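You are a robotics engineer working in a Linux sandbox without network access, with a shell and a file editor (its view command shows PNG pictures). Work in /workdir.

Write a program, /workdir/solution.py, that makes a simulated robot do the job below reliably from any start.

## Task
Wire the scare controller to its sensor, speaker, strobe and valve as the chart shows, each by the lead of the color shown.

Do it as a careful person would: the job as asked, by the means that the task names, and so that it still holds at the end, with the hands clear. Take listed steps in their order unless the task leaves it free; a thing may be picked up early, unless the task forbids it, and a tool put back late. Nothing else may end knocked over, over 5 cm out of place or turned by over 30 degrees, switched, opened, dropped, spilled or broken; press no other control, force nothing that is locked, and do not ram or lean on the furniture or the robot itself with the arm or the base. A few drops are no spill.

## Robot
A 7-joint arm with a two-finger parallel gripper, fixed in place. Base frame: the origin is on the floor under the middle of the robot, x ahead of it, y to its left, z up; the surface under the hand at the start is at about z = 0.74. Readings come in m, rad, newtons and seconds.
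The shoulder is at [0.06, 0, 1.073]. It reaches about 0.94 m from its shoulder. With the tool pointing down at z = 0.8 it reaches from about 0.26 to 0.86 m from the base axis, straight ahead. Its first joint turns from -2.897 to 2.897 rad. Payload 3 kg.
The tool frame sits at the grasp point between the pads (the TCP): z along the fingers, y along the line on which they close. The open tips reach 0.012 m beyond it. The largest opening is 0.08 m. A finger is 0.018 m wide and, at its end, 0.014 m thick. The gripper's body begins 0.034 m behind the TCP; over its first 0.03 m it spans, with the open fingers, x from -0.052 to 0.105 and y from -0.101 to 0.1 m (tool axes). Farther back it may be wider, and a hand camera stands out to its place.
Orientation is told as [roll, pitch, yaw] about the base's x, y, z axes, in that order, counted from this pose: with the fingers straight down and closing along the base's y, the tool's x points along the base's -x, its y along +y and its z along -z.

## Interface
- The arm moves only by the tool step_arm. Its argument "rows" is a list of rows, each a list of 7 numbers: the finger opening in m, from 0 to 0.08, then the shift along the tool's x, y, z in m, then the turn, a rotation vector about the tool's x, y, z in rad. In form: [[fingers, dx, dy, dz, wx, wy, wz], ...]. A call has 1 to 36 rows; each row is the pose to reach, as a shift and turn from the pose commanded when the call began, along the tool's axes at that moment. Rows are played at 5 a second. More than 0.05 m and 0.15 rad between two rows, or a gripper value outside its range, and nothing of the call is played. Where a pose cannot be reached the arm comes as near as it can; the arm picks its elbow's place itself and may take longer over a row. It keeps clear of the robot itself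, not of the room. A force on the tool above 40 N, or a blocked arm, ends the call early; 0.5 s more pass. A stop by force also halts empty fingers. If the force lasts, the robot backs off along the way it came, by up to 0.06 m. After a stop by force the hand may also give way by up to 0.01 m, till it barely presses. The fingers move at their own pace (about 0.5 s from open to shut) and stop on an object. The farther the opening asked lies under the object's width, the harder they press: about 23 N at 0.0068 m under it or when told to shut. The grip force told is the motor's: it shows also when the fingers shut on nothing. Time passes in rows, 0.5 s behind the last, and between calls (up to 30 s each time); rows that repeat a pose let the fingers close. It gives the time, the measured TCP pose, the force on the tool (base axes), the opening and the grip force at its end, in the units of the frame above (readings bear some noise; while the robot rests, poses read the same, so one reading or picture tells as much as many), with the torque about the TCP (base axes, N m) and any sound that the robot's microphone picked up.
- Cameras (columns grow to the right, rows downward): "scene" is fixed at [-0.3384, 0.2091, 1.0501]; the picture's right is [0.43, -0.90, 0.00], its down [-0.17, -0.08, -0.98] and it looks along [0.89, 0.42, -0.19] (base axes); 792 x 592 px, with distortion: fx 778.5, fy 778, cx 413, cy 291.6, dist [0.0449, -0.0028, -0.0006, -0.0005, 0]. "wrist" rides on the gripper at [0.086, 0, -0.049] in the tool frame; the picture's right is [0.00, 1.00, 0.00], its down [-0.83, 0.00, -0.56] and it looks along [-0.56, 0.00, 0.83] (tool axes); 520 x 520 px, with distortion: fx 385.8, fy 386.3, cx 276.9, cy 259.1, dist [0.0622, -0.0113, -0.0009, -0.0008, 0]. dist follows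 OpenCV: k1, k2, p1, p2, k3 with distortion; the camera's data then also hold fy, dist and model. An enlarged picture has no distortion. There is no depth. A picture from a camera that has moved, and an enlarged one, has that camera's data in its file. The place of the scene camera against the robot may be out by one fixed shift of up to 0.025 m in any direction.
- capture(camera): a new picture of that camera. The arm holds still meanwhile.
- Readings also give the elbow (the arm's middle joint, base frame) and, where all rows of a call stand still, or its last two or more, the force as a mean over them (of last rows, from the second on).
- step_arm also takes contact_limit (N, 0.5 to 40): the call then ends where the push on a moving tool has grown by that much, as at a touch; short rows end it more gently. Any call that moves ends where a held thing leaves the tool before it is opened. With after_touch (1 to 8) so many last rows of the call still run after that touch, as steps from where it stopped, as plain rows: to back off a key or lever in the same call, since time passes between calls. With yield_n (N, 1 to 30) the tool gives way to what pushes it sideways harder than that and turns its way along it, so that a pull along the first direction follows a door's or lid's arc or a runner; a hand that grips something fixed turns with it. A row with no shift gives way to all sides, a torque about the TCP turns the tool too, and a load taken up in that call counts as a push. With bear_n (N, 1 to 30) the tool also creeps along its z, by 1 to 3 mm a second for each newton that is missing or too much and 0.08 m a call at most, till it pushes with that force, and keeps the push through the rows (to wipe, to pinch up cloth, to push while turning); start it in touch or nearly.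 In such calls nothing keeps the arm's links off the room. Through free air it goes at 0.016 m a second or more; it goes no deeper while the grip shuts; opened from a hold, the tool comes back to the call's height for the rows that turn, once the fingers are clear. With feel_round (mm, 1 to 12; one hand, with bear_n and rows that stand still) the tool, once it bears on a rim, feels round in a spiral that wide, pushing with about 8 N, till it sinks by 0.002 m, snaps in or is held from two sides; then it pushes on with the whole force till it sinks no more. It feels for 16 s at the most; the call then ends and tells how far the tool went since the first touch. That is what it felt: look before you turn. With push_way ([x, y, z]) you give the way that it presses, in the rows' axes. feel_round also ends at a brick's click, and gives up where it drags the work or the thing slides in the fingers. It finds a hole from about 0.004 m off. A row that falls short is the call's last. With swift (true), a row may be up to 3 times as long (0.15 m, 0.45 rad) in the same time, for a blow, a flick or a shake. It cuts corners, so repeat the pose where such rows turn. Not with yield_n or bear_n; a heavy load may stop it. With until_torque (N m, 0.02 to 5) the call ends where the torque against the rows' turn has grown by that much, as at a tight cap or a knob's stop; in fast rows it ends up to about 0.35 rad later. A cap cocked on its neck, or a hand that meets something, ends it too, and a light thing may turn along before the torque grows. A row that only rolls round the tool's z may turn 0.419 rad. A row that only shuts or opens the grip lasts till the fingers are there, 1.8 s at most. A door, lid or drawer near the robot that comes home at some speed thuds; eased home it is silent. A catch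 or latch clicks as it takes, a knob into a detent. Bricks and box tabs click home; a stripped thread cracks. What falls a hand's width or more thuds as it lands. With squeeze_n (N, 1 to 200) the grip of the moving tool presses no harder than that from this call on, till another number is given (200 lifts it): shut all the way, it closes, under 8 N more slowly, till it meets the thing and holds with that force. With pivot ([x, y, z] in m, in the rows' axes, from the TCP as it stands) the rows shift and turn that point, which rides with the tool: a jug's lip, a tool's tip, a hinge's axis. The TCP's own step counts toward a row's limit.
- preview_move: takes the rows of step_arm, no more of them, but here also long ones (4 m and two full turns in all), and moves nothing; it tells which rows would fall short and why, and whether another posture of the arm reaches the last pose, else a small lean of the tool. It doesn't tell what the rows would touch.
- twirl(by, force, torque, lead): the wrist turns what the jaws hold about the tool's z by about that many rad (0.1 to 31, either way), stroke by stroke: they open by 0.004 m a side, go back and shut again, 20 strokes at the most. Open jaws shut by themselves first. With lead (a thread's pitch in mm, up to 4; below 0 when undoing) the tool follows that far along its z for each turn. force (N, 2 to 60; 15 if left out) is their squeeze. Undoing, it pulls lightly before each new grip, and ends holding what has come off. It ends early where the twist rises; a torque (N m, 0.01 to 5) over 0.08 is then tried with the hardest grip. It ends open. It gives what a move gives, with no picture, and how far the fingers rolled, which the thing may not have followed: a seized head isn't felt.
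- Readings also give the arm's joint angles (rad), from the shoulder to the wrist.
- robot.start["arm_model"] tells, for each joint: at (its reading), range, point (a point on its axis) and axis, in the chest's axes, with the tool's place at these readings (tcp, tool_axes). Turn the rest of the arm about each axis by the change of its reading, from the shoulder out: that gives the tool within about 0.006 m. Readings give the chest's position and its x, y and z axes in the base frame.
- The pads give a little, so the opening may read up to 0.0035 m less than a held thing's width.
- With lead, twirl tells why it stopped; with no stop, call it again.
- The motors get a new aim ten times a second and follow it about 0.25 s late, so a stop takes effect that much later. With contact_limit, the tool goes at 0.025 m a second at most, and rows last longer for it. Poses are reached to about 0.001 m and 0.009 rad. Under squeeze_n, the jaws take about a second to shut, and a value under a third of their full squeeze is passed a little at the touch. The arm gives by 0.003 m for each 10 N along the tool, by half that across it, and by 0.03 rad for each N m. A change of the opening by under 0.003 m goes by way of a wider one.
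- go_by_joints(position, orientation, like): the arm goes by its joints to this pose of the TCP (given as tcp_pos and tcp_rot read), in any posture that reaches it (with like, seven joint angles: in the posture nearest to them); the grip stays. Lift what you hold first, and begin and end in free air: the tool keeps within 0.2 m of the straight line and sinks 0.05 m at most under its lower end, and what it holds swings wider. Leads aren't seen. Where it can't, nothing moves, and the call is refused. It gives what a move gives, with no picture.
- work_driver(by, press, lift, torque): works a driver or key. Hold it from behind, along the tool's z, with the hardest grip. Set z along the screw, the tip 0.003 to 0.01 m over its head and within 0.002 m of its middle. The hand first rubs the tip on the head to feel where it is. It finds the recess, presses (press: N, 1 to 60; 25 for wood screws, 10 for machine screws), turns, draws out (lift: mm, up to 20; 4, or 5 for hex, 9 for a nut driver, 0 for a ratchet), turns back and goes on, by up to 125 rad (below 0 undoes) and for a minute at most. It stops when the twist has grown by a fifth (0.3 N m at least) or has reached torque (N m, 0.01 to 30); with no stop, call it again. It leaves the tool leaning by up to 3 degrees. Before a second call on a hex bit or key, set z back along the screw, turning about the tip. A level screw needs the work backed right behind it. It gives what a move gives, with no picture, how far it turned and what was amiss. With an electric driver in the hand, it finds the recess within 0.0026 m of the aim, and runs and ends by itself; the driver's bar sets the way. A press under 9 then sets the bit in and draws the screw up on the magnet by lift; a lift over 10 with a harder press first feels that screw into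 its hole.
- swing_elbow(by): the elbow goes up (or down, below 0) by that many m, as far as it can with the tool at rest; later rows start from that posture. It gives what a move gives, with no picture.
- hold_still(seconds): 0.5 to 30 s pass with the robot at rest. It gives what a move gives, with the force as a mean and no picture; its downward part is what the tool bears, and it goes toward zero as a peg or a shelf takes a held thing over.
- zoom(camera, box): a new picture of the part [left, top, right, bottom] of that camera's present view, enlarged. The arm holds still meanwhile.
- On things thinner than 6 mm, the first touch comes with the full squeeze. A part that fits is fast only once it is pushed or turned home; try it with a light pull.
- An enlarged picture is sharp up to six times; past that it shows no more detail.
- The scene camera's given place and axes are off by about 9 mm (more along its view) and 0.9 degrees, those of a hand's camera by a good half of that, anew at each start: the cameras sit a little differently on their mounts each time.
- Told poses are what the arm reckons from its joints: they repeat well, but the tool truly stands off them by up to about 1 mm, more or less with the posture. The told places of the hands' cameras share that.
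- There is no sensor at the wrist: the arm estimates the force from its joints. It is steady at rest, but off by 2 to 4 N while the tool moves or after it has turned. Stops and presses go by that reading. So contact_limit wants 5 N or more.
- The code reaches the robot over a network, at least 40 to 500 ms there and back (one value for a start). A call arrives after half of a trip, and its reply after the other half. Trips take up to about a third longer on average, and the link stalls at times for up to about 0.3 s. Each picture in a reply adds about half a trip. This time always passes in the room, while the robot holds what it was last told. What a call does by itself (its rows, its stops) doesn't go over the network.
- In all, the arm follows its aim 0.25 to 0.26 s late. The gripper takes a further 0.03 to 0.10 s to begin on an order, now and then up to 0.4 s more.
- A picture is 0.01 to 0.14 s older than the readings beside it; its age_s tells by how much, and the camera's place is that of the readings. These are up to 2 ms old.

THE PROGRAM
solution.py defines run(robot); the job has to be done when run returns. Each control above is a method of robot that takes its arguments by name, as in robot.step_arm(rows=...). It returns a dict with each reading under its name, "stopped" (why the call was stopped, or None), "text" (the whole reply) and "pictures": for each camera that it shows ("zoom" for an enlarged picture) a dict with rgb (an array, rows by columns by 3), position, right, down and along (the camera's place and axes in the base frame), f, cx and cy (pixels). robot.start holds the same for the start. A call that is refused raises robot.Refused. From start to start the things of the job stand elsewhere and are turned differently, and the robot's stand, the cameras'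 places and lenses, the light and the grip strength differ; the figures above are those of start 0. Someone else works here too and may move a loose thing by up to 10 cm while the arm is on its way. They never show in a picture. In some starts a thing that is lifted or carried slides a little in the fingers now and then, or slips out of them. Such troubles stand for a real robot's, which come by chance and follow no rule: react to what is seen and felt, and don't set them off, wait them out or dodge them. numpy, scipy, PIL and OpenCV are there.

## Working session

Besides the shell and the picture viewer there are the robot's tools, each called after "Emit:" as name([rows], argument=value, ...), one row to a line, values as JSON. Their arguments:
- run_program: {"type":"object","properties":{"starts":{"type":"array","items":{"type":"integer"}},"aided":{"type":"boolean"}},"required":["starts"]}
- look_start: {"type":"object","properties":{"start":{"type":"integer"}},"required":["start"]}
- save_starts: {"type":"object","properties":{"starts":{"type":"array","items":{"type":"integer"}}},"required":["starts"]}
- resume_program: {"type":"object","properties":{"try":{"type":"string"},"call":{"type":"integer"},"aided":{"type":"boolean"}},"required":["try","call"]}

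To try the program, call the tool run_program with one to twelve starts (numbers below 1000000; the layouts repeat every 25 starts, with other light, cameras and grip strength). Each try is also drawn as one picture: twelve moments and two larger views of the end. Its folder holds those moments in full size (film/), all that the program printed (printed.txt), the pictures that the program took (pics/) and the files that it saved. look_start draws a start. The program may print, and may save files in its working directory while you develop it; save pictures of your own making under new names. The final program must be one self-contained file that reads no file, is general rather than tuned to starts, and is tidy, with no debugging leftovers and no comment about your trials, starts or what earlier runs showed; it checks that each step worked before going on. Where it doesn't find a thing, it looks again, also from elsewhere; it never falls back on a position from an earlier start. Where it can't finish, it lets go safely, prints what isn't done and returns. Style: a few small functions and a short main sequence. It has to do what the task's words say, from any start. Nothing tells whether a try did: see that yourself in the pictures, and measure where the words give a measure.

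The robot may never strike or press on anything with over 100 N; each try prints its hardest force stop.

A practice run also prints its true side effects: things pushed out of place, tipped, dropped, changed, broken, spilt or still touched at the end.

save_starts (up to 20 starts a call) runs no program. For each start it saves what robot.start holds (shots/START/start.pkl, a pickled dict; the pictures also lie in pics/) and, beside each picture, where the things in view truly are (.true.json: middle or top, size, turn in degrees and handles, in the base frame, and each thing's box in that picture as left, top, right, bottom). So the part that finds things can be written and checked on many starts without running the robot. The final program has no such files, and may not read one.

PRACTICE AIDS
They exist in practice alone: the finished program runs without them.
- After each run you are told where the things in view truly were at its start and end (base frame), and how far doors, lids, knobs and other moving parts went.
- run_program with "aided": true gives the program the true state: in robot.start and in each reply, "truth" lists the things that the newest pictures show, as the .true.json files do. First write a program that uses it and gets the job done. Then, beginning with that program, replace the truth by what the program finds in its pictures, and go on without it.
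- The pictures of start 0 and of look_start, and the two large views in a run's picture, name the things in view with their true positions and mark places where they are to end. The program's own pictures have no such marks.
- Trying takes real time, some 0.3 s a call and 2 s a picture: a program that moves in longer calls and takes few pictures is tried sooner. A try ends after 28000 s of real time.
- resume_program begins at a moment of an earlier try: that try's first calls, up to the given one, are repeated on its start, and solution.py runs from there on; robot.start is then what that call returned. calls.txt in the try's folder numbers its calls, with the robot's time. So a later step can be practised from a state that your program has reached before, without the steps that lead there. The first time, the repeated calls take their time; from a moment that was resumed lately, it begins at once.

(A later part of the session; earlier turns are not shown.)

```bash
cd /workdir && sed -n 1,420p dev/sol.py
```

```text
"""Wire the scare controller to its four devices as the chart shows.

The hand camera finds the row of boxes and is calibrated on their jacks and on the finger pads.
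From then on all places are in the row's frame: x along the boxes, y into them from their front
faces, z up from the table. Poses are 4 x 4 matrices; a plug's x axis points along its pin.
"""
from collections import Counter, namedtuple
from contextlib import suppress
from itertools import product

import cv2
import numpy as np
from scipy.optimize import least_squares
from scipy.spatial.transform import Rotation

TABLE_Z = 0.74
JACK_X = {"SENSOR": -0.245, "STROBE": -0.15, "TRIG": -0.06, "AUDIO": -0.02,
          "OUT 1": 0.02, "OUT 2": 0.06, "SPEAKER": 0.15, "VALVE": 0.245}
JACK_Z = 0.036
RINGED_JACKS = ("STROBE", "TRIG", "AUDIO", "OUT 1", "OUT 2", "SPEAKER")
# The chart's rows from the top: the two jacks, and the length of the pin that they take.
CHART_ROWS = ((("TRIG", "SENSOR"), 0.014), (("AUDIO", "SPEAKER"), 0.014),
              (("OUT 1", "STROBE"), 0.010), (("OUT 2", "VALVE"), 0.010))
# Hue and its tolerance in degrees, and the least saturation.
LEAD_TINTS = {"yellow": (51, 11, 0.52), "green": (128, 42, 0.33),
              "red": (358, 20, 0.42), "blue": (225, 20, 0.52)}
# How much paler a held plug's back and its top may look; the top mirrors what is behind it.
SHEENS = {"yellow": (1, 1.8), "green": (1.3, 3.3), "red": (1, 2.2), "blue": (1.5, 2.6)}
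SPEAKER_TINT, DOME_TINT = (285, 35, 0.25), (27, 10, 0.7)

BODY = np.array([0.013, 0.0065, 0.0065])  # half the size of a plug's body
BOOT_END = -0.023
LEAN = 18  # degrees that the hand leans back to stay clear of the boxes
GRASP_Z, CARRY_Z, HOVER_Z = 0.0158, 0.08, 0.11
LOOP_Y = -0.155  # a lead that is plugged in hangs out nearly so far
BRINK_Y, HANGING_Y = -0.235, -0.27  # plugs seen beyond these are at the table's edge, or over it
MAP_X, MAP_Y = np.arange(-0.42, 0.40, 0.001), np.arange(-0.30, 0.04, 0.001)
# What the hand keeps clear of, as blocks on the table: least x and y, greatest x, y and z.
TRAY, WALL = (-0.44, -0.135, -0.32, -0.005, 0.024), (0.38, -1, 1, 1, 1)
SOLIDS = (TRAY, WALL, (-0.285, -0.002, 0.285, 0.1, 0.012),  # plank
          (-0.276, 0, 0.276, 0.1, 0.065),  # boxes
          (-0.264, 0.011, -0.226, 0.1, 0.082),  # the sensor's dome
          (-0.168, 0.011, -0.132, 0.1, 0.095),  # the strobe's dome
          (0.228, 0.011, 0.262, 0.1, 0.09))  # the valve's coil
# How far a plug may be from where it is expected: three shifts and three turns, in its own axes.
ON_TABLE = np.array([0.004, 0.004, 0.001, 0.1, 0.04, 0.2])
IN_FINGERS = np.array([0.002, 0.001, 0.004, 0.02, 0.08, 0.01])

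Lead = namedtuple("Lead", "color jacks pin")
Plug = namedtuple("Plug", "lead pose")
Scene = namedtuple("Scene", "loose plugged masks clutter")
Step = namedtuple("Step", "aim grasp")
Grasp = namedtuple("Grasp", "cost hold pose plug")
# The ways to hold a lead: the opening, and the least and greatest width that the fingers then read.
Hold = namedtuple("Hold", "name opening least most")
HOLDS = SIDES, REVERSED, ENDS, CORD = (
    Hold("sides", 0.024, 0.011, 0.0137), Hold("sides, reversed", 0.024, 0.011, 0.0137),
    Hold("ends", 0.04, 0.011, 0.03), Hold("cord", 0.014, 0.0008, 0.005))


class Setback(Exception):
    """A step didn't work; the hand has to let go and look again."""


# ---------------------------------------------------------------- geometry

def make_pose(place=(0, 0, 0), rotvec=(0, 0, 0)):
    pose = np.eye(4)
    pose[:3, :3] = Rotation.from_rotvec(rotvec).as_matrix()
    pose[:3, 3] = place
    return pose


def flat_pose(place, yaw):
    return make_pose(place, (0, 0, np.radians(yaw)))


def tool_pose(place, yaw, lean=LEAN):
    """Fingers down and camera facing along yaw, leaning back."""
    return flat_pose(place, yaw) @ make_pose(rotvec=(0, np.radians(180 - lean), 0))


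def moved(pose, by):
    return make_pose(by) @ pose


def at_height(pose, z):
    return moved(pose, (0, 0, z - pose[2, 3]))


def apply(pose, points):
    return np.asarray(points) @ pose[:3, :3].T + pose[:3, 3]


def heading(vector):
    return np.degrees(np.arctan2(vector[1], vector[0]))


def rotvec_of(pose):
    return Rotation.from_matrix(pose[:3, :3]).as_rotvec()


def lattice(xs, ys, zs):
    return np.stack(np.meshgrid(xs, ys, zs, indexing="ij"), -1).squeeze()


def jack_place(jack):
    return np.array([JACK_X[jack], 0, JACK_Z])


inverse = np.linalg.inv
PLUG_CORE = lattice(np.linspace(-0.02, 0.01, 9), (-0.002, 0.002), 0)
UNIT_SQUARE = lattice(np.linspace(-0.5, 0.5, 31), np.linspace(-0.5, 0.5, 21), 0)
FINGERS_DOWN = tool_pose((0, 0, 0), 0, lean=0)
CAMERA = make_pose((0.0858, 0, -0.0488), (0, -0.5972, 0)) @ flat_pose((0, 0, 0), 90)


# ---------------------------------------------------------------- camera and arm

class View:
    """A picture with its camera's pose."""

    def __init__(self, picture, gains=1.0):
        self.rgb = (picture["rgb"] * gains / 255).astype(np.float32)
        self.lens = np.array([[picture["f"], 0, picture["cx"]],
                              [0, picture.get("fy", picture["f"]), picture["cy"]], [0, 0, 1]])
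        self.dist = np.array(picture.get("dist", np.zeros(5)), float)
        self.told = np.eye(4)
        self.told[:3] = np.transpose([picture[k] for k in ("right", "down", "along", "position")])
        self.pose = self.told
        self.hsv = cv2.cvtColor(cv2.GaussianBlur(self.rgb, (0, 0), 0.8), cv2.COLOR_RGB2HSV)

    def pixels(self, points):
        local = apply(inverse(self.pose), points)
        x, y = (local[..., i] / np.maximum(local[..., 2], 1e-4) for i in (0, 1))
        k1, k2, p1, p2, k3 = self.dist
        r = np.minimum(x * x + y * y, 2)
        swell = 1 + r * (k1 + r * (k2 + r * k3))
        bent = np.stack([x * swell + 2 * p1 * x * y + p2 * (r + 2 * x * x),
                         y * swell + 2 * p2 * x * y + p1 * (r + 2 * y * y)], -1)
        return bent * self.lens.diagonal()[:2] + self.lens[:2, 2]

    def rays(self, pixels):
        flat = cv2.undistortPoints(np.array(pixels, float).reshape(-1, 1, 2), self.lens, self.dist)
        rays = np.c_[flat[:, 0], np.ones(len(flat))] @ self.pose[:3, :3].T
        return rays / np.linalg.norm(rays, axis=1, keepdims=True)

    def on_plane(self, pixels, axis, value):
        rays = self.rays(pixels)
        return self.pose[:3, 3] + rays * ((value - self.pose[axis, 3]) / rays[:, [axis]])

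    def sample(self, image, points):
        """The image's values at a grid of points in space; 0 where they are out of view."""
        return cv2.remap(image.astype(np.float32), self.pixels(points).astype(np.float32), None,
                         cv2.INTER_LINEAR)

    def mask(self, tint, paleness=1):
        hue, saturation, value = cv2.split(self.hsv)
        near = abs((hue - tint[0] + 180) % 360 - 180) < tint[1]
        return (near & (saturation * paleness > tint[2]) & (value * saturation > 0.04)).astype(np.uint8)


class Hand:
    """The arm, the gripper and the hand camera, in the frame self.origin."""

    def __init__(self, robot):
        self.robot, self.reading = robot, robot.start
        self.origin, self.mount_error, self.gains = np.eye(4), np.eye(4), np.ones(3)
        self.opening = 0.08
        self.heard = ""

    @property
    def pose(self):
        turn = Rotation.from_euler("xyz", self.reading["tcp_rot"]).as_rotvec()
        return inverse(self.origin) @ make_pose(self.reading["tcp_pos"], turn) @ FINGERS_DOWN

    @property
    def shoulder(self):
        start = self.robot.start
        return apply(inverse(self.origin),
                     np.add(start["chest position"], start["arm_model"]["point"][0]))

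    def wrist_turn(self, pose):
        """The tool's yaw, counted from the middle of the last joint's range."""
        return (heading(-pose[:3, 0]) - heading(pose[:3, 3] - self.shoulder) + 135) % 360 - 180

    def stretch(self, pose):
        """The share of the arm's length that the pose needs."""
        x, y, z = apply(inverse(pose), self.shoulder)
        return np.hypot(np.hypot(x, y) - 0.088, z + 0.207) / 0.719

    def reaches(self, pose):
        return self.stretch(pose) < 0.992 and abs(self.wrist_turn(pose)) < 145

    def play(self, steps, **options):
        """Run poses given from the commanded one; tell whether they ran to their end."""
        rows = [[self.opening, *step[:3, 3].tolist(), *rotvec_of(step).tolist()] for step in steps]
        self.reading = self.robot.step_arm(rows=rows, **options)
        self.heard += self.reading.get("heard", "")
        return not self.reading["stopped"]

    def path(self, goal, stride):
        """Steps along a straight line, turning the way round that the wrist allows."""
        start = self.pose
        way = goal[:3, 3] - start[:3, 3]
        yaw = heading(goal[:3, 0]) - heading(start[:3, 0])
        yaw += 360 * round((self.wrist_turn(goal) - self.wrist_turn(start) - yaw) / 360)
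        tilt = rotvec_of(inverse(flat_pose((0, 0, 0), yaw) @ start) @ goal)
        angle = np.radians(abs(yaw)) + np.linalg.norm(tilt)
        count = int(max(np.linalg.norm(way) / stride, angle / 0.14)) + 1
        level = moved(start, -start[:3, 3])
        return [inverse(level) @ flat_pose(way * t, yaw * t) @ level @ make_pose(rotvec=tilt * t)
                for t in np.linspace(0, 1, count + 1)[1:]]

    def travel(self, goal, stride=0.04, **options):
        """Go as near to the pose as the arm can; give the distance that is left."""
        steps = self.path(goal, stride)
        if not self.play((steps + steps[-1:])[:36], **options):
            raise Setback(self.reading["stopped"])
        if len(steps) > 36:
            self.play(self.path(goal, stride)[:36], **options)
        return np.linalg.norm((self.pose - goal)[:3, 3])

    def go(self, goal, stride=0.04):
        if self.travel(goal, stride) > 0.008:
            raise Setback("the arm doesn't reach there")

    def settle(self, goal, within):
        """Go gently and correct what is left."""
        for _ in range(3):
            if self.travel(goal, 0.015, contact_limit=12) < within:
                return

    def unwind(self, goal):
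        """Go to a pose in free air by the joints, setting the elbow upright."""
        pose = self.origin @ goal @ inverse(FINGERS_DOWN)
        turn = Rotation.from_matrix(pose[:3, :3]).as_euler("xyz")
        like = np.multiply(self.robot.start["joint angles"], (0, 1, 0, 1, 0, 1, 0))
        like[0] = np.radians(heading(pose[:3, 3] - apply(self.origin, self.shoulder)))
        like[6] = like[0] - turn[2]
        with suppress(self.robot.Refused):
            self.reading = self.robot.go_by_joints(
                position=pose[:3, 3].tolist(), orientation=turn.tolist(), like=like.tolist())

    def shift(self, by, **options):
        """Move slowly from the commanded pose, also while in touch."""
        way = self.pose[:3, :3].T @ by
        count = min(int(np.linalg.norm(way) / 0.0015) + 1, 34)
        return self.play([make_pose(way * min(i / count, 1)) for i in range(1, count + 2)], **options)

    def grip(self, opening):
        self.opening = opening
        self.play([np.eye(4)] * 3)
        return self.reading["grip_width"]

    def aim(self, target, distance, yaw=90, lean=0):
        """Go to where the camera looks at the target from that distance."""
        pose = tool_pose((0, 0, 0), yaw, lean)
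        pose = moved(pose, target - apply(pose @ CAMERA, (0, 0, distance)))
        short = self.travel(pose) > 0.01
        if pose[2, 3] > 0.4 and (short or abs(self.reading["joint angles"][2]) > 0.25):
            self.unwind(pose)

    def look(self, at=None, size=None):
        """A picture by the hand camera, or its enlarged part of that size around a point."""
        if at is None:
            return self.placed(self.robot.capture(camera="wrist")["pictures"]["wrist"])
        whole = View(self.robot.start["pictures"]["wrist"])
        whole.pose = self.pose @ CAMERA @ self.mount_error
        side = min(whole.rgb.shape[:2])
        half = int(min(whole.lens[0, 0] * size / apply(inverse(whole.pose), at)[2], side) / 2)
        u, v = np.clip(whole.pixels(at), half, side - half).astype(int).tolist()
        reply = self.robot.zoom(camera="wrist", box=[u - half, v - half, u + half, v + half])
        return self.placed(reply["pictures"]["zoom"])

    def placed(self, picture):
        view = View(picture, self.gains)
        view.pose = inverse(self.origin) @ view.told @ self.mount_error
        return view


# ---------------------------------------------------------------- the boxes and the chart

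def disk(width):
    return cv2.getStructuringElement(cv2.MORPH_ELLIPSE, (width, width))


def patches(view, tint, height):
    """The places of the larger patches of a tint, taken to be at that height."""
    mask = cv2.morphologyEx(view.mask(tint), cv2.MORPH_OPEN, disk(3))
    _, _, stats, middles = cv2.connectedComponentsWithStats(
        cv2.morphologyEx(mask, cv2.MORPH_CLOSE, disk(25)))
    for area, middle in zip(stats[1:, cv2.CC_STAT_AREA], middles[1:]):
        place = view.on_plane(middle, 2, height)[0]
        if np.sqrt(area) * apply(inverse(view.pose), place)[2] / view.lens[0, 0] > 0.022:
            yield place


def spot_row(view):
    """The row's rough pose from the purple speaker and the strobe's orange dome, or None."""
    for speaker, dome in product(patches(view, SPEAKER_TINT, TABLE_Z + 0.04),
                                 patches(view, DOME_TINT, TABLE_Z + 0.08)):
        if abs(np.linalg.norm((speaker - dome)[:2]) - JACK_X["SPEAKER"] + JACK_X["STROBE"]) < 0.045:
            middle = flat_pose((*(speaker + dome)[:2] / 2, TABLE_Z), heading(speaker - dome))
            return middle @ make_pose((0, -0.022, 0))
    return None


def find_row(hand):
    """Look for the row where the scene camera shows it, else all around the hand's start."""
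    seen = spot_row(View(hand.robot.start["pictures"]["scene"]))
    bearing = heading(hand.pose[:3, 3])
    guesses = [flat_pose((0, 0, TABLE_Z), bearing + turn - 90) @ make_pose((0, 0.7, 0))
               for turn in (0, 25, 50, -25, -50)]
    for row in guesses if seen is None else [seen] + guesses:
        for _ in range(2):
            hand.aim(apply(row, (0, -0.03, JACK_Z)), 0.48, heading(row[:3, 1]))
            row = spot_row(hand.look())
            if row is None:
                break
        else:
            return row
    raise Setback("the row of boxes isn't in sight")


def best_match(patch, template):
    """The score of the template's best place, and that place in cells from the patch's middle."""
    scores = cv2.matchTemplate(patch, cv2.GaussianBlur(template.astype(np.float32), (0, 0), 1),
                               cv2.TM_CCOEFF_NORMED)
    cell = np.unravel_index(scores.argmax(), scores.shape)
    return scores.max(), cell - (np.array(scores.shape) - 1) / 2


def find_rings(view, within):
    """Pairs of a jack's place and the pixel at which its light ring shows."""
    cell = 0.0002
    radius = np.hypot(*np.mgrid[-47:48, -47:48]) * cell
    span = np.arange(-47 - round(within / cell), 48 + round(within / cell)) * cell
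    for place in map(jack_place, RINGED_JACKS):
        patch = view.sample(view.rgb.mean(2), place + lattice(span, 0, span))
        score, (x, z) = best_match(patch, (radius > 0.003) & (radius < 0.0075))
        if score > 0.72 and patch.all():
            yield place, view.pixels(place + (x * cell, 0, z * cell))


def find_pads(hand, view):
    """Pairs of a dark finger pad's outer corner, in the tool's frame, and its pixel."""
    cell = 0.0001
    span = np.arange(-80, 81) * cell
    view.pose = CAMERA @ hand.mount_error
    for side in (-1, 1):
        corner = np.array([0.009, side * (hand.reading["grip_width"] / 2 + 0.009), 0.0095])
        patch = view.sample(view.rgb.max(2), corner + lattice(0, side * span, span))
        score, (y, z) = best_match(np.log(patch + 0.04), np.mgrid[-30:31, -30:31].max(0) > 0)
        if score > 0.85:
            yield corner, view.pixels(corner + (0, side * y * cell, z * cell))


def adjust(hand, rings, pads=()):
    """Fit the row's pose and the camera's mounting error to the marks seen so far."""
    rough = hand.origin

    def misses(x):
        hand.origin, hand.mount_error = rough @ make_pose(x[:3], (0, 0, x[3])), make_pose(x[4:7], x[7:])
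        parts = [x[4:7] * 60, x[7:] * 30, [(hand.origin[2, 3] - TABLE_Z) * 60]]
        for view, place, pixel in rings:
            view.pose = inverse(hand.origin) @ view.told @ hand.mount_error
            parts.append(view.pixels(place) - pixel)
        for view, place, pixel in pads:
            view.pose = CAMERA @ hand.mount_error
            parts.append((view.pixels(place) - pixel) * 2)
        return np.concatenate(parts)

    return misses(least_squares(misses, np.zeros(10), loss="soft_l1", x_scale=0.01).x)


def calibrate(hand):
    """Find the row exactly, with the camera's mounting error and its white balance."""
    rings = []
    for x, distance, yaw, lean in ((0, 0.42, 90, LEAN), (0, 0.3, 90, -5), (0.1, 0.26, 120, 5),
                                   (0.09, 0.17, 90, LEAN), (-0.1, 0.26, 60, 5),
                                   (-0.13, 0.2, 90, LEAN)):
        hand.aim((x, 0, JACK_Z), distance, yaw, lean)
        view = hand.look()
        rings += [(view, *mark) for mark in find_rings(view, 0.01 if rings else 0.019)]
        adjust(hand, rings)
    white = view.sample(view.rgb, jack_place("SENSOR") + lattice(
        np.linspace(0.011, 0.02, 10), 0, np.linspace(-0.012, 0, 10))).mean((0, 1))
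    if len(rings) < 12 or not white.all():
        raise Setback("the jacks aren't in sight")
    hand.gains = white.mean() / white
    hand.opening = 0.05
    for x in (0, 0.1, -0.1, 0.2):
        hand.go(tool_pose((x, -0.22, 0.12), 90, -15))
        view = hand.look()
        pads = [(view, *mark) for mark in find_pads(hand, view)]
        if len(pads) == 2 and np.median(abs(adjust(hand, rings, pads))) < 1:
            return
    raise Setback("the hand camera can't be calibrated")


def read_chart(hand):
    """The leads, by the order of the colored bars on the chart behind the boxes."""
    hand.opening = 0.08
    for x, distance in ((0, 0.55), (0.08, 0.48), (-0.08, 0.48)):
        hand.aim((x, 0.22, 0.13), distance, lean=25)
        view, bars = hand.look(), []
        for color, tint in LEAD_TINTS.items():
            mask = cv2.morphologyEx(view.mask(tint, 1.4), cv2.MORPH_CLOSE, np.ones((1, 25)))
            for outline in cv2.findContours(mask, cv2.RETR_EXTERNAL, cv2.CHAIN_APPROX_NONE)[0]:
                points = view.on_plane(outline, 1, 0.22)
                length, _, height = np.ptp(points, axis=0)
                if length > max(0.11, 1.8 * height) and points[:, 2].min() > -0.15:
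                    bars.append((points[:, 2].mean(), color))
        colors = [color for _, color in sorted(bars, reverse=True)]
        if sorted(colors) == sorted(LEAD_TINTS):
            return [Lead(color, *row) for color, row in zip(colors, CHART_ROWS)]
    raise Setback("the chart can't be read")
```

```bash
cd /workdir && sed -n 420,910p dev/sol.py
```

```text
# ---------------------------------------------------------------- plugs in pictures

def plug_distance(points):
    """The signed distance of points from a plug's rounded body, its boot and its cord."""
    beyond = abs(points) - BODY + 0.0022
    body = np.linalg.norm(np.maximum(beyond, 0), axis=-1) + np.minimum(beyond.max(-1), 0) - 0.0022
    radius = np.interp(points[..., 0], (BOOT_END - 0.001, BOOT_END, -BODY[0]), (0.002, 0.0028, 0.004))
    tail = np.maximum(np.linalg.norm(points[..., 1:], axis=-1) - radius, points[..., 0])
    return np.minimum(body, tail)


def held_mask(view, plug):
    """The color of a plug in the fingers, with its pale top and without its dark reflections."""
    near_half = np.arange(len(view.rgb))[:, None] < len(view.rgb) * 0.49
    value = view.hsv[..., 2]
    bright = value > 0.28 * np.median(view.sample(value, apply(plug.pose, PLUG_CORE)))
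    return bright & view.mask(LEAD_TINTS[plug.lead.color], np.where(near_half, *SHEENS[plug.lead.color]))


def outline_rays(view, plug, mask):
    """Rays along the outline of the mask near the plug, except where another lead hides it."""
    pieces = cv2.connectedComponents(cv2.morphologyEx(mask, cv2.MORPH_OPEN, disk(5)))[1]
    middle = view.pixels(apply(plug.pose, PLUG_CORE)).astype(int).clip(0, len(mask) - 1)
    mask = (np.isin(pieces, pieces[middle[..., 1], middle[..., 0]]) & (pieces > 0)).astype(np.uint8)
    others = sum(view.mask(tint) for color, tint in LEAD_TINTS.items() if color != plug.lead.color)
    others = cv2.dilate(cv2.morphologyEx(others, cv2.MORPH_OPEN, disk(5)), disk(11))
    rows, columns = np.nonzero(cv2.morphologyEx(mask, cv2.MORPH_GRADIENT, disk(3)) > others)
    if len(rows) < 50:
        raise Setback(f"the {plug.lead.color} plug isn't in sight")
    return view.rays(np.c_[columns, rows][::7])


def fit_plug(view, plug, mask, leeway):
    """The pose near the plug's at which its shape meets its outline in the picture."""
    rays, eye = outline_rays(view, plug, mask), view.pose[:3, 3]
    depths = np.linalg.norm(plug.pose[:3, 3] - eye) + np.linspace(-0.035, 0.025, 61)
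    lines = eye + rays[:, None] * depths[:, None]

    def pose_of(x):
        return plug.pose @ make_pose(*(x * leeway).reshape(2, 3))

    def misses(x, lines, scale):
        gaps = plug_distance(apply(inverse(pose_of(x)), lines)).min(1) / scale
        return np.r_[gaps / np.hypot(1, gaps), x]

    x = np.zeros(6)
    for scale in (0.003, 0.001, 0.0004):
        local = apply(inverse(pose_of(x)), lines)
        gaps = plug_distance(local)
        along = local[np.arange(len(local)), gaps.argmin(1), 0]
        near = lines[(abs(gaps.min(1)) < 0.002 + 2 * scale) & (along > BOOT_END)]
        fit = least_squares(misses, x, args=(near, scale), diff_step=None, max_nfev=15)
        x = fit.x
    inside = apply(pose_of(x), PLUG_CORE)
    if (abs(fit.fun[:-6]) < 0.7).sum() < max(40, 0.45 * len(near)) or view.sample(mask, inside).mean() < 0.5:
        raise Setback(f"the {plug.lead.color} plug isn't where it was expected")
    return Plug(plug.lead, pose_of(x))


def plug_template(yaw):
    """Weights on the map that favor a plug's shape and an empty rim around it."""
    span = np.arange(-30, 31) * 0.001
    local = apply(flat_pose((0, 0, 0), -yaw), lattice(span, span, 0))
    gap = np.where(local[..., 0] > -0.03, plug_distance(local), 1)
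    inside, rim = gap < 0, (gap > 0.001) & (gap < 0.006)
    return inside / inside.sum() - rim / rim.sum()


def find_plugs(lead, masks):
    """The lead's plugs on the map; where another lead lies, a plug may be hidden."""
    picture = 0.6 * masks[lead.color] + 0.4 * np.minimum(sum(masks.values()), 1)
    yaws = range(0, 360, 10)
    scores = np.array([cv2.filter2D(picture, -1, plug_template(yaw)) for yaw in yaws])
    for _ in range(2):
        turn, x, y = np.unravel_index(scores.argmax(), scores.shape)
        if scores[turn, x, y] > 0.55:
            yield Plug(lead, flat_pose((MAP_X[x], MAP_Y[y], BODY[2]), yaws[turn]))
        scores[:, max(x - 30, 0):x + 31, max(y - 30, 0):y + 31] = 0


def read_scene(views, leads):
    """The loose plugs, the jacks that hold their plug, and maps of the leads."""
    table = lattice(MAP_X, MAP_Y, BODY[2])
    off_tray = (table[..., 0] > TRAY[2] + 0.004) | (table[..., 1] < TRAY[1])
    masks = {color: off_tray * np.max([view.sample(view.mask(tint), table) for view in views], axis=0)
             for color, tint in LEAD_TINTS.items()}
    bulk = {color: mask + 2 * cv2.morphologyEx(mask, cv2.MORPH_OPEN, disk(9))
            for color, mask in masks.items()}
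    scene = Scene([], set(), masks, {color: sum(bulk.values()) - bulk[color] for color in bulk})
    eye = views[0].pose[:3, 3]
    for plug in (plug for lead in leads for plug in find_plugs(lead, masks)):
        x, y, _ = eye + (plug.pose[:3, 3] - eye) * (eye[2] - JACK_Z) / (eye[2] - BODY[2])
        jack = min(plug.lead.jacks, key=lambda jack: abs(JACK_X[jack] - x))
        if abs(JACK_X[jack] - x) < 0.008 and y > -0.028 and plug.pose[1, 0] > 0.8:
            scene.plugged.add(jack)
        elif plug.pose[1, 3] > HANGING_Y:
            scene.loose.append(plug)
    return scene


def ends_of(scene, lead):
    """The places of the lead's ends that are in sight."""
    return ([plug.pose[:3, 3] for plug in scene.loose if plug.lead == lead]
            + [jack_place(jack) for jack in lead.jacks if jack in scene.plugged])


def survey(hand, leads):
    """Look over the table, from other places too while a plug is missing."""
    hand.opening, scenes = 0.08, {}
    for x, lean in ((-0.01, -15), (-0.08, -8), (0.06, 0)):
        hand.aim((x, -0.13, 0), 0.58, lean=lean)
        scene = read_scene([hand.look((side, -0.13, 0), 0.42) for side in (-0.18, 0.18)], leads)
        scenes.setdefault(len(scene.loose) + len(scene.plugged), scene)
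        if len(JACK_X) in scenes:
            break
    return scenes[max(scenes)]


def standing_out(hand, leads):
    """Look closely at each plug in its jack; give the gaps of those that aren't home."""
    colors, gaps = {jack: lead.color for lead in leads for jack in lead.jacks}, {}
    ys = np.arange(-0.02, 0.006, 0.0001)
    for jack, x in JACK_X.items():
        hand.aim((0.7 * x, 0, JACK_Z), 0.28, lean=3)
        view = hand.look(jack_place(jack), 0.06)
        top = jack_place(jack) + lattice(np.linspace(-0.003, 0.003, 7), ys, 0.0048)
        gaps[jack] = -ys[np.argmin(view.sample(view.mask(LEAD_TINTS[colors[jack]]), top).mean(0) > 0.5)]
    print('GAPS', {k: round(float(v) * 1000, 1) for k, v in gaps.items()})
    return {jack: gap for jack, gap in gaps.items() if gap > 0.0012}


# ---------------------------------------------------------------- planning

def hand_points(opening):
    """Points on the fingers, the gripper's body, the camera and the wrist, in the tool's frame."""
    sides = np.array([-1, 1])
    parts = (lattice((-0.009, 0.009), np.linspace(-1, 1, 7) * (opening / 2 + 0.014), (0.012, 0)),
             lattice((-0.009, 0.009), sides * (opening / 2 + 0.024), -0.022),
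             lattice((-0.02, 0, 0.02), np.linspace(-0.101, 0.101, 17), -0.034),
             lattice((-0.032, 0.032), np.linspace(-0.101, 0.101, 17), -0.05),
             lattice((-0.052, 0.07, 0.105), np.linspace(-0.021, 0.021, 4), -0.038),
             lattice(sides * 0.06, sides * 0.06, -0.2))
    return np.concatenate([part.reshape(-1, 3) for part in parts])


def has_room(hand, scene, pose, opening, margin):
    """Whether the arm reaches the pose with the hand clear of all solids and plugged-in plugs."""
    blocks = np.array([*SOLIDS, *((JACK_X[jack] - 0.007, -0.04, JACK_X[jack] + 0.007, 0, 0.043)
                                  for jack in scene.plugged)])
    points = apply(pose, hand_points(opening))[:, None]
    gaps = np.maximum((blocks[:, :2] - points[..., :2]).max(-1), (points - blocks[:, 2:]).max(-1))
    return gaps.min() > margin and hand.reaches(pose)


def clutter(scene, lead, pose, length, width):
    """How much of the other leads lies in a rectangle around the pose; plugs count threefold."""
    points = apply(pose, UNIT_SQUARE * (length, width, 0))
    cells = ((points[..., 1::-1] - (MAP_Y[0], MAP_X[0])) * 1000).astype(np.float32)
    return cv2.remap(scene.clutter[lead.color], cells, None, cv2.INTER_LINEAR).mean()


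def side_pose(pose, turn=0):
    """The tool's pose for holding the sides of a plug that lies on the table."""
    return tool_pose((*apply(pose, (-0.005, 0, 0))[:2], GRASP_Z), heading(pose[:3, 0]) + turn)


def plug_grasps(plug):
    """Ways to take a plug: by its sides, or by its ends with the fingers over pin and boot."""
    for turn in (0, -12, 12):
        yield Grasp(abs(turn) / 40, SIDES, side_pose(plug.pose, turn), plug)
        yield Grasp(1 + abs(turn) / 40, REVERSED, side_pose(plug.pose @ flat_pose((0, 0, 0), 180), turn), plug)
    for side, turn, lean, back in product((-90, 90), (0, -8, 8, -16, 16, -28, 28, -48, 48), (LEAN, 25), (0.005, 0.008)):
        yaw = heading(plug.pose[:3, 0]) + side + turn
        place = apply(flat_pose((*plug.pose[:2, 3], 0.0225 if abs(turn) < 40 else GRASP_Z), yaw), (-back, 0, 0))
        yield Grasp(1.1 + abs(turn) / 60 + (lean - LEAN) / 30 + (back - 0.005) * 80, ENDS,
                    tool_pose(place, yaw, lean), plug)


def cord_points(scene, lead):
    x, y = np.nonzero((scene.masks[lead.color] > 0.5) & (MAP_Y < 0))
    return np.c_[MAP_X[x], MAP_Y[y]]


def cord_grasps(scene, plug):
    """Ways to take a straight piece of the plug's cord, to draw the plug out by it."""
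    points = cord_points(scene, plug.lead)
    for point in points[::40]:
        near = points[np.linalg.norm(points - point, axis=1) < 0.014]
        _, spread, axes = np.linalg.svd(near - near.mean(0), full_matrices=False)
        distance = np.linalg.norm(point - plug.pose[:2, 3])
        if len(near) > 40 and spread[1] < 0.22 * spread[0] and -0.235 < point[1] < -0.07 and distance < 0.24:
            for turn in (0, 180):
                pose = tool_pose((*near.mean(0), 0.0135), heading(axes[0]) + turn, lean=3)
                yield Grasp(2 + 4 * distance, CORD, pose, plug)


def rated(hand, scene, grasps, margin):
    """The grasps that have room; dearer where it is tight, or other leads lie in the way."""
    for grasp in grasps:
        if has_room(hand, scene, grasp.pose, grasp.hold.opening, margin):
            tight = not has_room(hand, scene, grasp.pose, grasp.hold.opening, 0.0025)
            under = clutter(scene, grasp.plug.lead, grasp.pose, 0.024, grasp.hold.opening + 0.03)
            on_plug = clutter(scene, *grasp.plug, 0.026, 0.014)
            extra = 60 * under if grasp.hold == CORD else 4 * under + 40 * max(on_plug - 0.02, 0)
            yield grasp._replace(cost=grasp.cost + extra + 0.5 * tight)


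def other_end(scene, plug):
    return max(ends_of(scene, plug.lead), key=lambda end: np.linalg.norm(end - plug.pose[:3, 3]))


def jack_for(scene, plug):
    """The left end of a lead goes to its left jack."""
    free = sorted((jack for jack in plug.lead.jacks if jack not in scene.plugged), key=JACK_X.get)
    return free[0 if plug.pose[0, 3] < other_end(scene, plug)[0] else -1]


def home_pose(hand, jack, held=None):
    """The tool's pose with the held plug home, rolled about the pin as far as the arm needs."""
    if held is None:
        held = inverse(side_pose(np.eye(4))) @ make_pose((0, 0, BODY[2]))
    for roll in np.radians(range(0, 31, 3)):
        pose = flat_pose(jack_place(jack), 90) @ make_pose((-BODY[0], 0, 0), (-roll, 0, 0)) @ inverse(held)
        if hand.reaches(pose):
            break
    return pose


def pieces(scene, lead):
    """Into how many pieces the leads that lie on top of this one cut it on the map."""
    stats = cv2.connectedComponentsWithStats((scene.masks[lead.color] > 0.5).astype(np.uint8))[2]
    return (stats[1:, cv2.CC_STAT_AREA] > 50).sum()


def agenda(scene, leads, history):
    """Pairs of a lead and whether to lay it aside, the most pressing first.

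    A lead that got under a plugged-in one would pull that out again. So all leads but one are
    first laid aside, beyond the loops that are to come, and the topmost is always taken next.
    """
    count = {lead: len(scene.plugged.intersection(lead.jacks)) for lead in leads}
    ys = {lead: cord_points(scene, lead)[:, 1] for lead in leads if not count[lead] and ends_of(scene, lead)}
    near = sorted((lead for lead in ys if (ys[lead] > LOOP_Y).sum() > 100),
                  key=lambda lead: (pieces(scene, lead), ys[lead].mean()))
    far = sorted(ys.keys() - near, key=lambda lead: (pieces(scene, lead), -ys[lead].mean()))
    at_brink = [plug.lead for plug in scene.loose if plug.pose[1, 3] < BRINK_Y and len(ys) > 1]
    pairs = ([(lead, False) for lead in leads if count[lead] == 1]
             + [(lead, True) for lead in at_brink + near[:-1] if history[lead, "aside"] < 4]
             + [(lead, False) for lead in near + far])
    return sorted(pairs, key=lambda pair: sum(history[pair[0], hold] for hold in HOLDS) // 4)


def steps_for(hand, scene, lead, aside):
    """The possible next steps with a lead: to lay an end aside, make room for it or plug it in."""
    for plug in (plug for plug in scene.loose if plug.lead == lead):
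        x, y, _ = plug.pose[:3, 3]
        grasps = list(rated(hand, scene, [*plug_grasps(plug), *cord_grasps(scene, plug)], 0.002))
        cramped = all(grasp.hold != SIDES for grasp in grasps)
        if aside or cramped:
            bonus = 4 * (cramped or y > LOOP_Y - 0.01) - 3 * abs(x)
        else:
            bonus = 3 * np.linalg.norm(jack_place(jack_for(scene, plug)) - other_end(scene, plug))
        bonus += 5 * (y < BRINK_Y)
        for grasp in grasps:
            aim = "aside" if aside else "in" if grasp.hold == SIDES else "room"
            yield Step(aim, grasp._replace(cost=grasp.cost - bonus))
    ends, points = ends_of(scene, lead), cord_points(scene, lead)
    if len(ends) == 1:  # the other plug is hidden, somewhere past the last that shows of the cord
        distances = np.linalg.norm(points - ends[0][:2], axis=1)
        hidden = Plug(lead, make_pose((*points[np.argmax(distances * (distances < 0.38))], 0)))
        for grasp in rated(hand, scene, cord_grasps(scene, hidden), 0.002):
            yield Step("room", grasp._replace(cost=grasp.cost - 4))


def choose_step(hand, scene, leads, history):
    """The cheapest step with the most pressing lead; holds that have failed count as dearer."""
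    for lead, aside in agenda(scene, leads, history):
        steps = list(steps_for(hand, scene, lead, aside))
        if steps:
            return min(steps, key=lambda step: step.grasp.cost + history[lead, step.grasp.hold] ** 2 / 2)
    raise Setback("no loose plug can be taken")


def spot_cost(scene, plug, spot, aside):
    """How bad a place is for a plug: crowded, far off, with its cord bent or across other leads."""
    place, anchor = spot[:3, 3], other_end(scene, plug)
    side, length = np.sign(plug.pose[0, 3] - anchor[0]), np.linalg.norm(place - anchor)
    cost = (10 * clutter(scene, plug.lead, spot, 0.06, 0.06) + 3 * clutter(scene, plug.lead, spot, 0.04, 0.016)
            + 2 * np.linalg.norm(place - plug.pose[:3, 3]) - 2 * spot[:3, 0] @ (place - anchor) / length)
    if anchor[2] == JACK_Z:
        return cost + 10 * abs(length - min(np.linalg.norm(plug.pose[:3, 3] - anchor), 0.27))
    cost += 10 * (max(0.375 - length, 0) + max(0.14 - side * place[0], 0))
    if anchor[1] < LOOP_Y:  # dragged along, the other plug would push the leads beside it
        cost += 12 * max(length - 0.375, 0)
    else:
        anchor = place - (side * 0.36, 0, 0)
    lane = flat_pose((place + anchor) / 2, heading(place - anchor))
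    return cost + 10 * clutter(scene, plug.lead, lane, length, 0.02) + 15 * aside * place[1]


def free_spot(hand, scene, grasp, aside):
    """The tool's pose for laying a held plug in the best place where its sides can be taken."""
    plug = grasp.plug
    lying = flat_pose(plug.pose[:3, 3], heading(plug.pose[:3, 0]))
    spots = [flat_pose((x, y, lying[2, 3]), yaw) for x, y, yaw in product(
        np.arange(-0.27, 0.28, 0.02), np.arange(-0.22, LOOP_Y - 0.01 if aside else -0.115, 0.01),
        range(0, 181, 20))]
    for spot in sorted(spots, key=lambda spot: spot_cost(scene, plug, spot, aside)):
        pose = spot @ inverse(lying) @ grasp.pose
        if has_room(hand, scene, pose, grasp.hold.opening, 0.008) and all(
                has_room(hand, scene, side_pose(spot, turn), SIDES.opening, 0.015) for turn in (-15, 15)):
            return pose
    raise Setback(f"there is no free spot for the {plug.lead.color} plug")


def drawn_spot(hand, scene, grasp):
    """The tool's pose for laying a held cord so that its plug is drawn toward the open table."""
    start, plug, anchor = grasp.pose[:3, 3], grasp.plug.pose[:3, 3], other_end(scene, grasp.plug)
    tether = max(np.linalg.norm(start - anchor), 0.12) if anchor[2] == JACK_Z else 1
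    length, goal = 0.14 if plug[1] < BRINK_Y else 0.07, (0, -0.1 if plug[1] < LOOP_Y else -0.17)

    def cost(pose):
        drawn = np.linalg.norm(pose[:3, 3] - plug) - np.linalg.norm(start - plug)
        return (3 * abs(drawn - length) + np.linalg.norm((pose[:2, 3] - goal) * (0.3, 2))
                + 0.3 * clutter(scene, grasp.plug.lead, pose, 0.03, 0.05))

    spots = [moved(grasp.pose, (x, y - start[1], 0)) for x, y in product(
        np.arange(-0.14, 0.15, 0.02), np.arange(-0.21, -0.08, 0.02))]
    for pose in sorted(spots, key=cost):
        if np.linalg.norm(pose[:3, 3] - anchor) < tether and has_room(hand, scene, pose, CORD.opening, 0.008):
            return pose
    raise Setback(f"the {grasp.plug.lead.color} cord can't be drawn anywhere")


# ---------------------------------------------------------------- handling

def lower(hand, pose):
    """Go down on the pose, and ease off where the fingers or their load touch something."""
    hand.go(moved(pose, (0, -0.004, 0.026)), 0.02)
    hand.settle(moved(pose, (0, 0, 0.016)), 0.0012)
    if not hand.shift((pose - hand.pose)[:3, 3], contact_limit=6):
        hand.shift((0, 0, 0.001))
    elif (hand.pose - pose)[2, 3] > 0.001:
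        hand.shift((0, 0, (hand.pose - pose)[2, 3] + 0.0005))


def release(hand):
    """Open the fingers a little and lift them clear."""
    hand.grip(min(max(hand.opening, hand.reading["grip_width"] + 0.01), 0.08))
    hand.shift((0, 0, 0.012))
    hand.play(hand.path(at_height(hand.pose, max(hand.pose[2, 3], HOVER_Z)), 0.02))


def pick(hand, scene, grasp):
    """Look closely and take hold; give the grasp as it was made."""
    hand.opening = grasp.hold.opening
    hand.go(at_height(grasp.pose, HOVER_Z))
    if grasp.hold != CORD:
        view = hand.look(grasp.plug.pose[:3, 3], 0.07)
        plug = fit_plug(view, grasp.plug, view.mask(LEAD_TINTS[grasp.plug.lead.color]), ON_TABLE)
        alike = [other for other in plug_grasps(plug)
                 if other.hold == grasp.hold and other.pose[:3, 1] @ grasp.pose[:3, 1] > 0]
        grasp = min(rated(hand, scene, alike, 0), key=lambda other: other.cost, default=None)
        if grasp is None:
            raise Setback(f"the hand has no room at the {plug.lead.color} plug")
    lower(hand, grasp.pose)
    if hand.grip(0) > grasp.hold.most:  # another cord is caught: pass over it
        hand.grip(grasp.hold.opening)
        hand.shift((0, 0, 0.0035))
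        hand.grip(0)
    check_hold(hand, grasp)
    return grasp._replace(pose=hand.pose)


def check_hold(hand, grasp):
    if not grasp.hold.least < hand.reading["grip_width"] < grasp.hold.most:
        raise Setback(f"the {grasp.plug.lead.color} plug isn't held by its {grasp.hold.name}")


def lay_down(hand, scene, grasp, aside):
    """Bring the held end of a lead to a better place on the table."""
    spot = drawn_spot(hand, scene, grasp) if grasp.hold == CORD else free_spot(hand, scene, grasp, aside)
    hand.go(at_height(hand.pose, 0.06), 0.012)
    hand.go(at_height(spot, 0.06), 0.015)
    check_hold(hand, grasp)
    lower(hand, spot)
    release(hand)


def push_home(hand, home):
    """Push till the jack resists, and once more if the pin is in; tell whether the plug snapped in."""
    hand.heard = ""
    hand.shift((0, 0.035, 0), contact_limit=15)
    if "snap" not in hand.heard and (home - hand.pose)[1, 3] < 0.006:
        hand.shift((0, 0.02, 0), contact_limit=24)
    return "snap" in hand.heard


def plug_in(hand, scene, grasp):
    """Carry the held plug to its jack, see how it sits in the fingers and push it home."""
    (lead, lying), jack = grasp.plug, jack_for(scene, grasp.plug)
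    held = inverse(hand.pose) @ flat_pose((*lying[:2, 3], max(lying[2, 3], BODY[2])), heading(-hand.pose[:3, 0]))
    held[1, 3] = 0
    before = moved(home_pose(hand, jack, held), (0, -lead.pin - 0.018, 0))
    hand.go(at_height(moved(hand.pose, -0.015 * lying[:3, 0]), CARRY_Z), 0.015)
    hand.go(at_height(moved(before, (0, -0.03, 0)), CARRY_Z), 0.02)
    hand.go(before, 0.01)
    for x, z in ((0, 0), (0, 2), (0, -2), (2, 0), (-2, 0), (0, 4), (0, -4)):
        check_hold(hand, grasp)
        view = hand.look(apply(hand.pose, held[:3, 3]), 0.045)
        plug = Plug(lead, hand.pose @ held)
        held = inverse(hand.pose) @ fit_plug(view, plug, held_mask(view, plug), IN_FINGERS).pose
        home = moved(home_pose(hand, jack, held), (x / 1000, 0, z / 1000))
        if not has_room(hand, scene, home, 2 * BODY[1], -0.001):
            raise Setback(f"the {lead.color} plug has slid too far in the fingers")
        hand.settle(moved(home, (0, -lead.pin - 0.006, 0)), 0.0007)
        if push_home(hand, home):
            return release(hand)
        hand.shift((0, (home - hand.pose)[1, 3] - lead.pin - 0.008, 0))
    raise Setback(f"the {lead.color} plug doesn't go into {jack}")


def press_again(hand, jack, gap):
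    """Take a plug that stands in its jack and push it home."""
    pose = moved(home_pose(hand, jack), (0, -gap, 0))
    hand.opening = 0.022
    hand.go(at_height(pose, HOVER_Z))
    hand.settle(pose, 0.001)
    hand.grip(0)
    push_home(hand, pose)
    release(hand)


def let_go(hand):
    """After a setback: lay down what is held, away from the boxes, and lift the hand."""
    if hand.opening == 0 and hand.reading["grip_width"] > CORD.least and hand.pose[2, 3] > 0.035:
        hand.shift((0, min(-0.14 - hand.pose[1, 3], 0), 0), contact_limit=20)
        hand.shift((0, 0, 0.01 - hand.pose[2, 3]), contact_limit=7)
        hand.shift((0, 0, 0.001))
    release(hand)


# ---------------------------------------------------------------- the job

def take_step(hand, scene, step, history):
    aim, (_, hold, _, (lead, _)) = step
    history[lead, aim] += 1
    history[lead, hold] += 1  # counts as failed till it is done
    grasp = pick(hand, scene, step.grasp)
    if aim == "in":
        plug_in(hand, scene, grasp)
    else:
        lay_down(hand, scene, grasp, aim == "aside")
    history[lead, hold] = history[lead, SIDES] = history["setbacks in a row"] = 0


def wire(hand, leads):
    """Look and do one step, over and over; give the jacks whose plug isn't home in the end."""
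    history = Counter()
    for _ in range(60):
        try:
            scene = survey(hand, leads)
            if scene.plugged != JACK_X.keys():
                take_step(hand, scene, choose_step(hand, scene, leads, history), history)
                continue
            gaps = standing_out(hand, leads)
            if all(history[jack] >= 2 for jack in gaps):
                return sorted(gaps)
            for jack, gap in gaps.items():
                history[jack] += 1
                press_again(hand, jack, gap)
        except Setback as setback:
            print("Setback:", setback)
            let_go(hand)
            history["setbacks in a row"] += 1
            if history["setbacks in a row"] == 10:
                break
    return sorted(JACK_X.keys() - survey(hand, leads).plugged)


def run(robot):
    hand = Hand(robot)
    try:
        hand.origin = find_row(hand)
        calibrate(hand)
        missing = wire(hand, read_chart(hand))
        print("Not plugged in: " + ", ".join(missing) if missing else "All four leads are plugged in.")
    except (Setback, robot.Refused) as trouble:
        let_go(hand)
        print("The wiring isn't done:", trouble)
```

```bash
cd /workdir && cat dev/trace.py dev/wrap.py dev/build.sh dev/ev.py dev/sm.sh dev/tr.sh dev/ed.py dev/mkres.py; cat dev/res.py | cut -c1-300
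```

```text
_play=Hand.play
def _p(self,steps,**o):
    r=_play(self,steps,**o); q=self.reading
    print('   mv',np.round(self.pose[:3,3]*1000,1),'yaw %.0f'%heading(-self.pose[:3,0]),(q['stopped'] or '')[11:60],'F',q['force'],'w',q['grip_width'],q.get('heard',''),'SHORT' if 'out of reach' in q['text'] else '')
    return r
Hand.play=_p
_fit=fit_plug
def fit_plug(view,plug,*a):
    r=_fit(view,plug,*a); d=inverse(plug.pose)@r.pose
    print('  fit',plug.lead.color,np.round(r.pose[:3,3]*1000,1),'hd %.0f'%heading(r.pose[:3,0]),'d',np.round(d[:3,3]*1000,1),np.round(np.degrees(rotvec_of(d)),1))
    return r
_cg=choose_step
def choose_step(hand,scene,leads,failures):
    st=_cg(hand,scene,leads,failures); g=st.grasp
    print('CHOOSE',g.plug.lead.color,g.hold.name,np.round(g.pose[:3,3]*1000),'yaw %.0f'%heading(-g.pose[:3,0]),'cost %.2f'%g.cost, jack_for(scene,g.plug) if st.aim=='in' else st.aim,[int(pieces(scene,l)) for l in leads])
    return st
_rs=read_scene
def read_scene(views,leads):
    s=_rs(views,leads)
    print('SCENE t=%.0f'%[r for n,k,r in _LOG if 't' in r][-1]['t'],' '.join('%s(%.0f,%.0f,%.0f)'%(p.lead.color[0],p.pose[0,3]*1000,p.pose[1,3]*1000,heading(p.pose[:3,0])) for p in s.loose),{k:0 for k in sorted(s.plugged)})
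    return s
_cal=calibrate
def calibrate(hand):
    _cal(hand); print('CAL',np.round(hand.origin[:3,3],4),round(heading(hand.origin[:3,0]),2),np.round(hand.gains,2))
    _pk.dump((hand.origin,hand.mount_error,hand.gains),open('cal.pkl','wb'))
class _Abort(BaseException): pass
_sv=survey; _lgo=let_go; _N=[0]
def let_go(hand):
    _N[0]+=1; _lgo(hand)
def survey(hand,leads):
    s=_sv(hand,leads)
    if len(s.plugged)<8 and (_N[0]>=8 or hand.reading['t']>1200) or hand.reading['t']>1400: print('ABORT'); raise _Abort()
    return s
_ph=push_home
def push_home(hand,home):
    r=_ph(hand,home); print('PUSH',r,np.round((hand.pose-home)[:3,3]*1000,1)); return r
_pa=press_again
def press_again(hand,*a):
    print('PRESS',*a); return _pa(hand,*a)


import builtins as _b, pickle as _pk, zlib as _z, traceback as _tb
def print(*a):
    with open('out.txt','a') as f: _b.print(f'[{len(_LOG)-1}]',*a,file=f)
_LOG=[]
class _Rec:
    def __init__(s,r):
        s._r=r; s.start=r.start; s.Refused=r.Refused; _LOG.append(('start',{},r.start))
    def __getattr__(s,n):
        def f(**k):
            rep=getattr(s._r,n)(**k); _LOG.append((n,k,rep)); return rep
        return f
_run=run
def run(robot):
    try: _run(_Rec(robot))
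    except _Abort: pass
    except Exception:
        print(_tb.format_exc()); raise
    finally:
        for n,k,rep in _LOG:
            for p in rep.get('pictures',{}).values():
                if p['rgb'].ndim==3: p['rgb']=cv2.imencode('.png',p['rgb'])[1].ravel()
        _pk.dump(_LOG,open('log.pkl','wb'))
cd /workdir; cat dev/sol.py ${1:+dev/$1.py} dev/trace.py dev/wrap.py > solution.py; python3 -m py_compile solution.py
import sys,glob,re
for d in sorted(glob.glob('/workdir/runs/%03d_start*'%int(sys.argv[1])),key=lambda d:int(d.split('start')[-1])):
    o=[];t=0;n=0
    for l in open(d+'/out.txt'):
        w=l.split()
        if 'CHOOSE' in l: o.append(w[2][0]+{'sides':'S','sides,':'R','ends':'E','cord':'C'}.get(w[3],'?')+('a' if 'aside' in l else ''))
        elif 'PUSH' in l and o: o[-1]+='+' if 'True' in l else '.'
        elif 'PRESS' in l: o.append('press')
        elif 'Setback:' in l: o.append('!'+w[0])
        elif 'SCENE' in l: t=w[2]; n=l.count("':")
        elif re.search('ABORT|plugged in|done|Error',l): o.append(l.strip()[:60])
        if ' mv ' in l:
            for k in ('pop','thud','passed','SHORT'):
                if k in l: o.append(k+w[0])
    print(d.split('start')[-1],t,n,' '.join(o))
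grep -E "CHOOSE|Setback|pop|thud|ABORT|plugged in|done|Error|SHORT${3}" /workdir/runs/$(printf %03d $1)_start$2/out.txt | cut -c1-170
awk -F'[][]' -v a=$3 -v b=$4 '($2>=a && $2<=b)' /workdir/runs/$(printf %03d $1)_start$2/out.txt | sed 's/the force on the tool//; s/ by as much//' | cut -c1-190
class Ed:
    def __init__(s,f='/workdir/dev/sol.py'): s.f=f; s.s=open(f).read()
    def r(s,a,b):
        assert s.s.count(a)==1,(s.s.count(a),a); s.s=s.s.replace(a,b)
    def fn(s,name,b):
        import re
        m=re.search(r'^( *)def '+name+r'\(',s.s,re.M); ind=len(m[1])
        e=re.compile(r'\n\n+ {0,%d}\S'%ind).search(s.s,m.end())
        s.s=s.s[:m.start()]+b.strip('\n')+(s.s[e.start():] if e else '\n')
    def w(s): open(s.f,'w').write(s.s)
# python3 mkres.py RUN START -> dev/res.py (run() that goes on with the calibration of that try)
import sys; from ld import *
L,h,V=ld(int(sys.argv[1]),int(sys.argv[2])); s=L[0][2]
w={k:(np.asarray(v).tolist()) for k,v in s['pictures']['wrist'].items() if k!='rgb'}
open('/workdir/dev/res.py','w').write(f'''

def run(robot):
    now=robot.hold_still(seconds=0.5)
    robot.start=dict(now,**{{"joint angles":{list(s['joint angles'])},"chest position":{list(s['chest position'])},"arm_model":{{"point":{np.asarray(s['arm_model']['point']).tolist()}}},"pictures":{{"wrist":dict({w},rgb=np.zeros((520,520,3),np.uint8))}}}})
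    _LOG[0]=('start',{{}},robot.start)
    hand=Hand(robot); hand.origin,hand.mount_error,hand.gains=map(np.array,{[h.origin.tolist(),h.mount_error.tolist(),h.gains.tolist()]})
    _pk.dump((hand.origin,hand.mount_error,hand.gains),open('cal.pkl','wb'))
    print('done',wire(hand,[Lead(c,*r) for c,r in zip(LEAD_TINTS,CHART_ROWS)]))
''')


def run(robot):
    now=robot.hold_still(seconds=0.5)
    robot.start=dict(now,**{"joint angles":[0.845, -0.026, 0.007, 2.271, 0.0, 0.895, 0.853],"chest position":[-0.0001, -0.0002, 1.0731],"arm_model":{"point":[[0.06, 0.0, 0.0], [0.06, 0.0, 0.0], [0.0544, -0.0063, 0.3159], [0.1087, 0.0558, 0.3181], [0.3401, 0.3208, 0.1434], [0.3401, 0.3208, 0.1434], [
    _LOG[0]=('start',{},robot.start)
    hand=Hand(robot); hand.origin,hand.mount_error,hand.gains=map(np.array,[[[0.9999993694906525, 0.0011229507100996208, 0.0, 0.3651295261064456], [-0.0011229507100996231, 0.9999993694906526, 0.0, 0.5900292597098892], [0.0, 0.0, 0.9999999999999996, 0.7397120633706328], [0.0, 0.0, 0.0, 1.0]], [[0.999
    _pk.dump((hand.origin,hand.mount_error,hand.gains),open('cal.pkl','wb'))
    print('done',wire(hand,[Lead(c,*r) for c,r in zip(LEAD_TINTS,CHART_ROWS)]))
```

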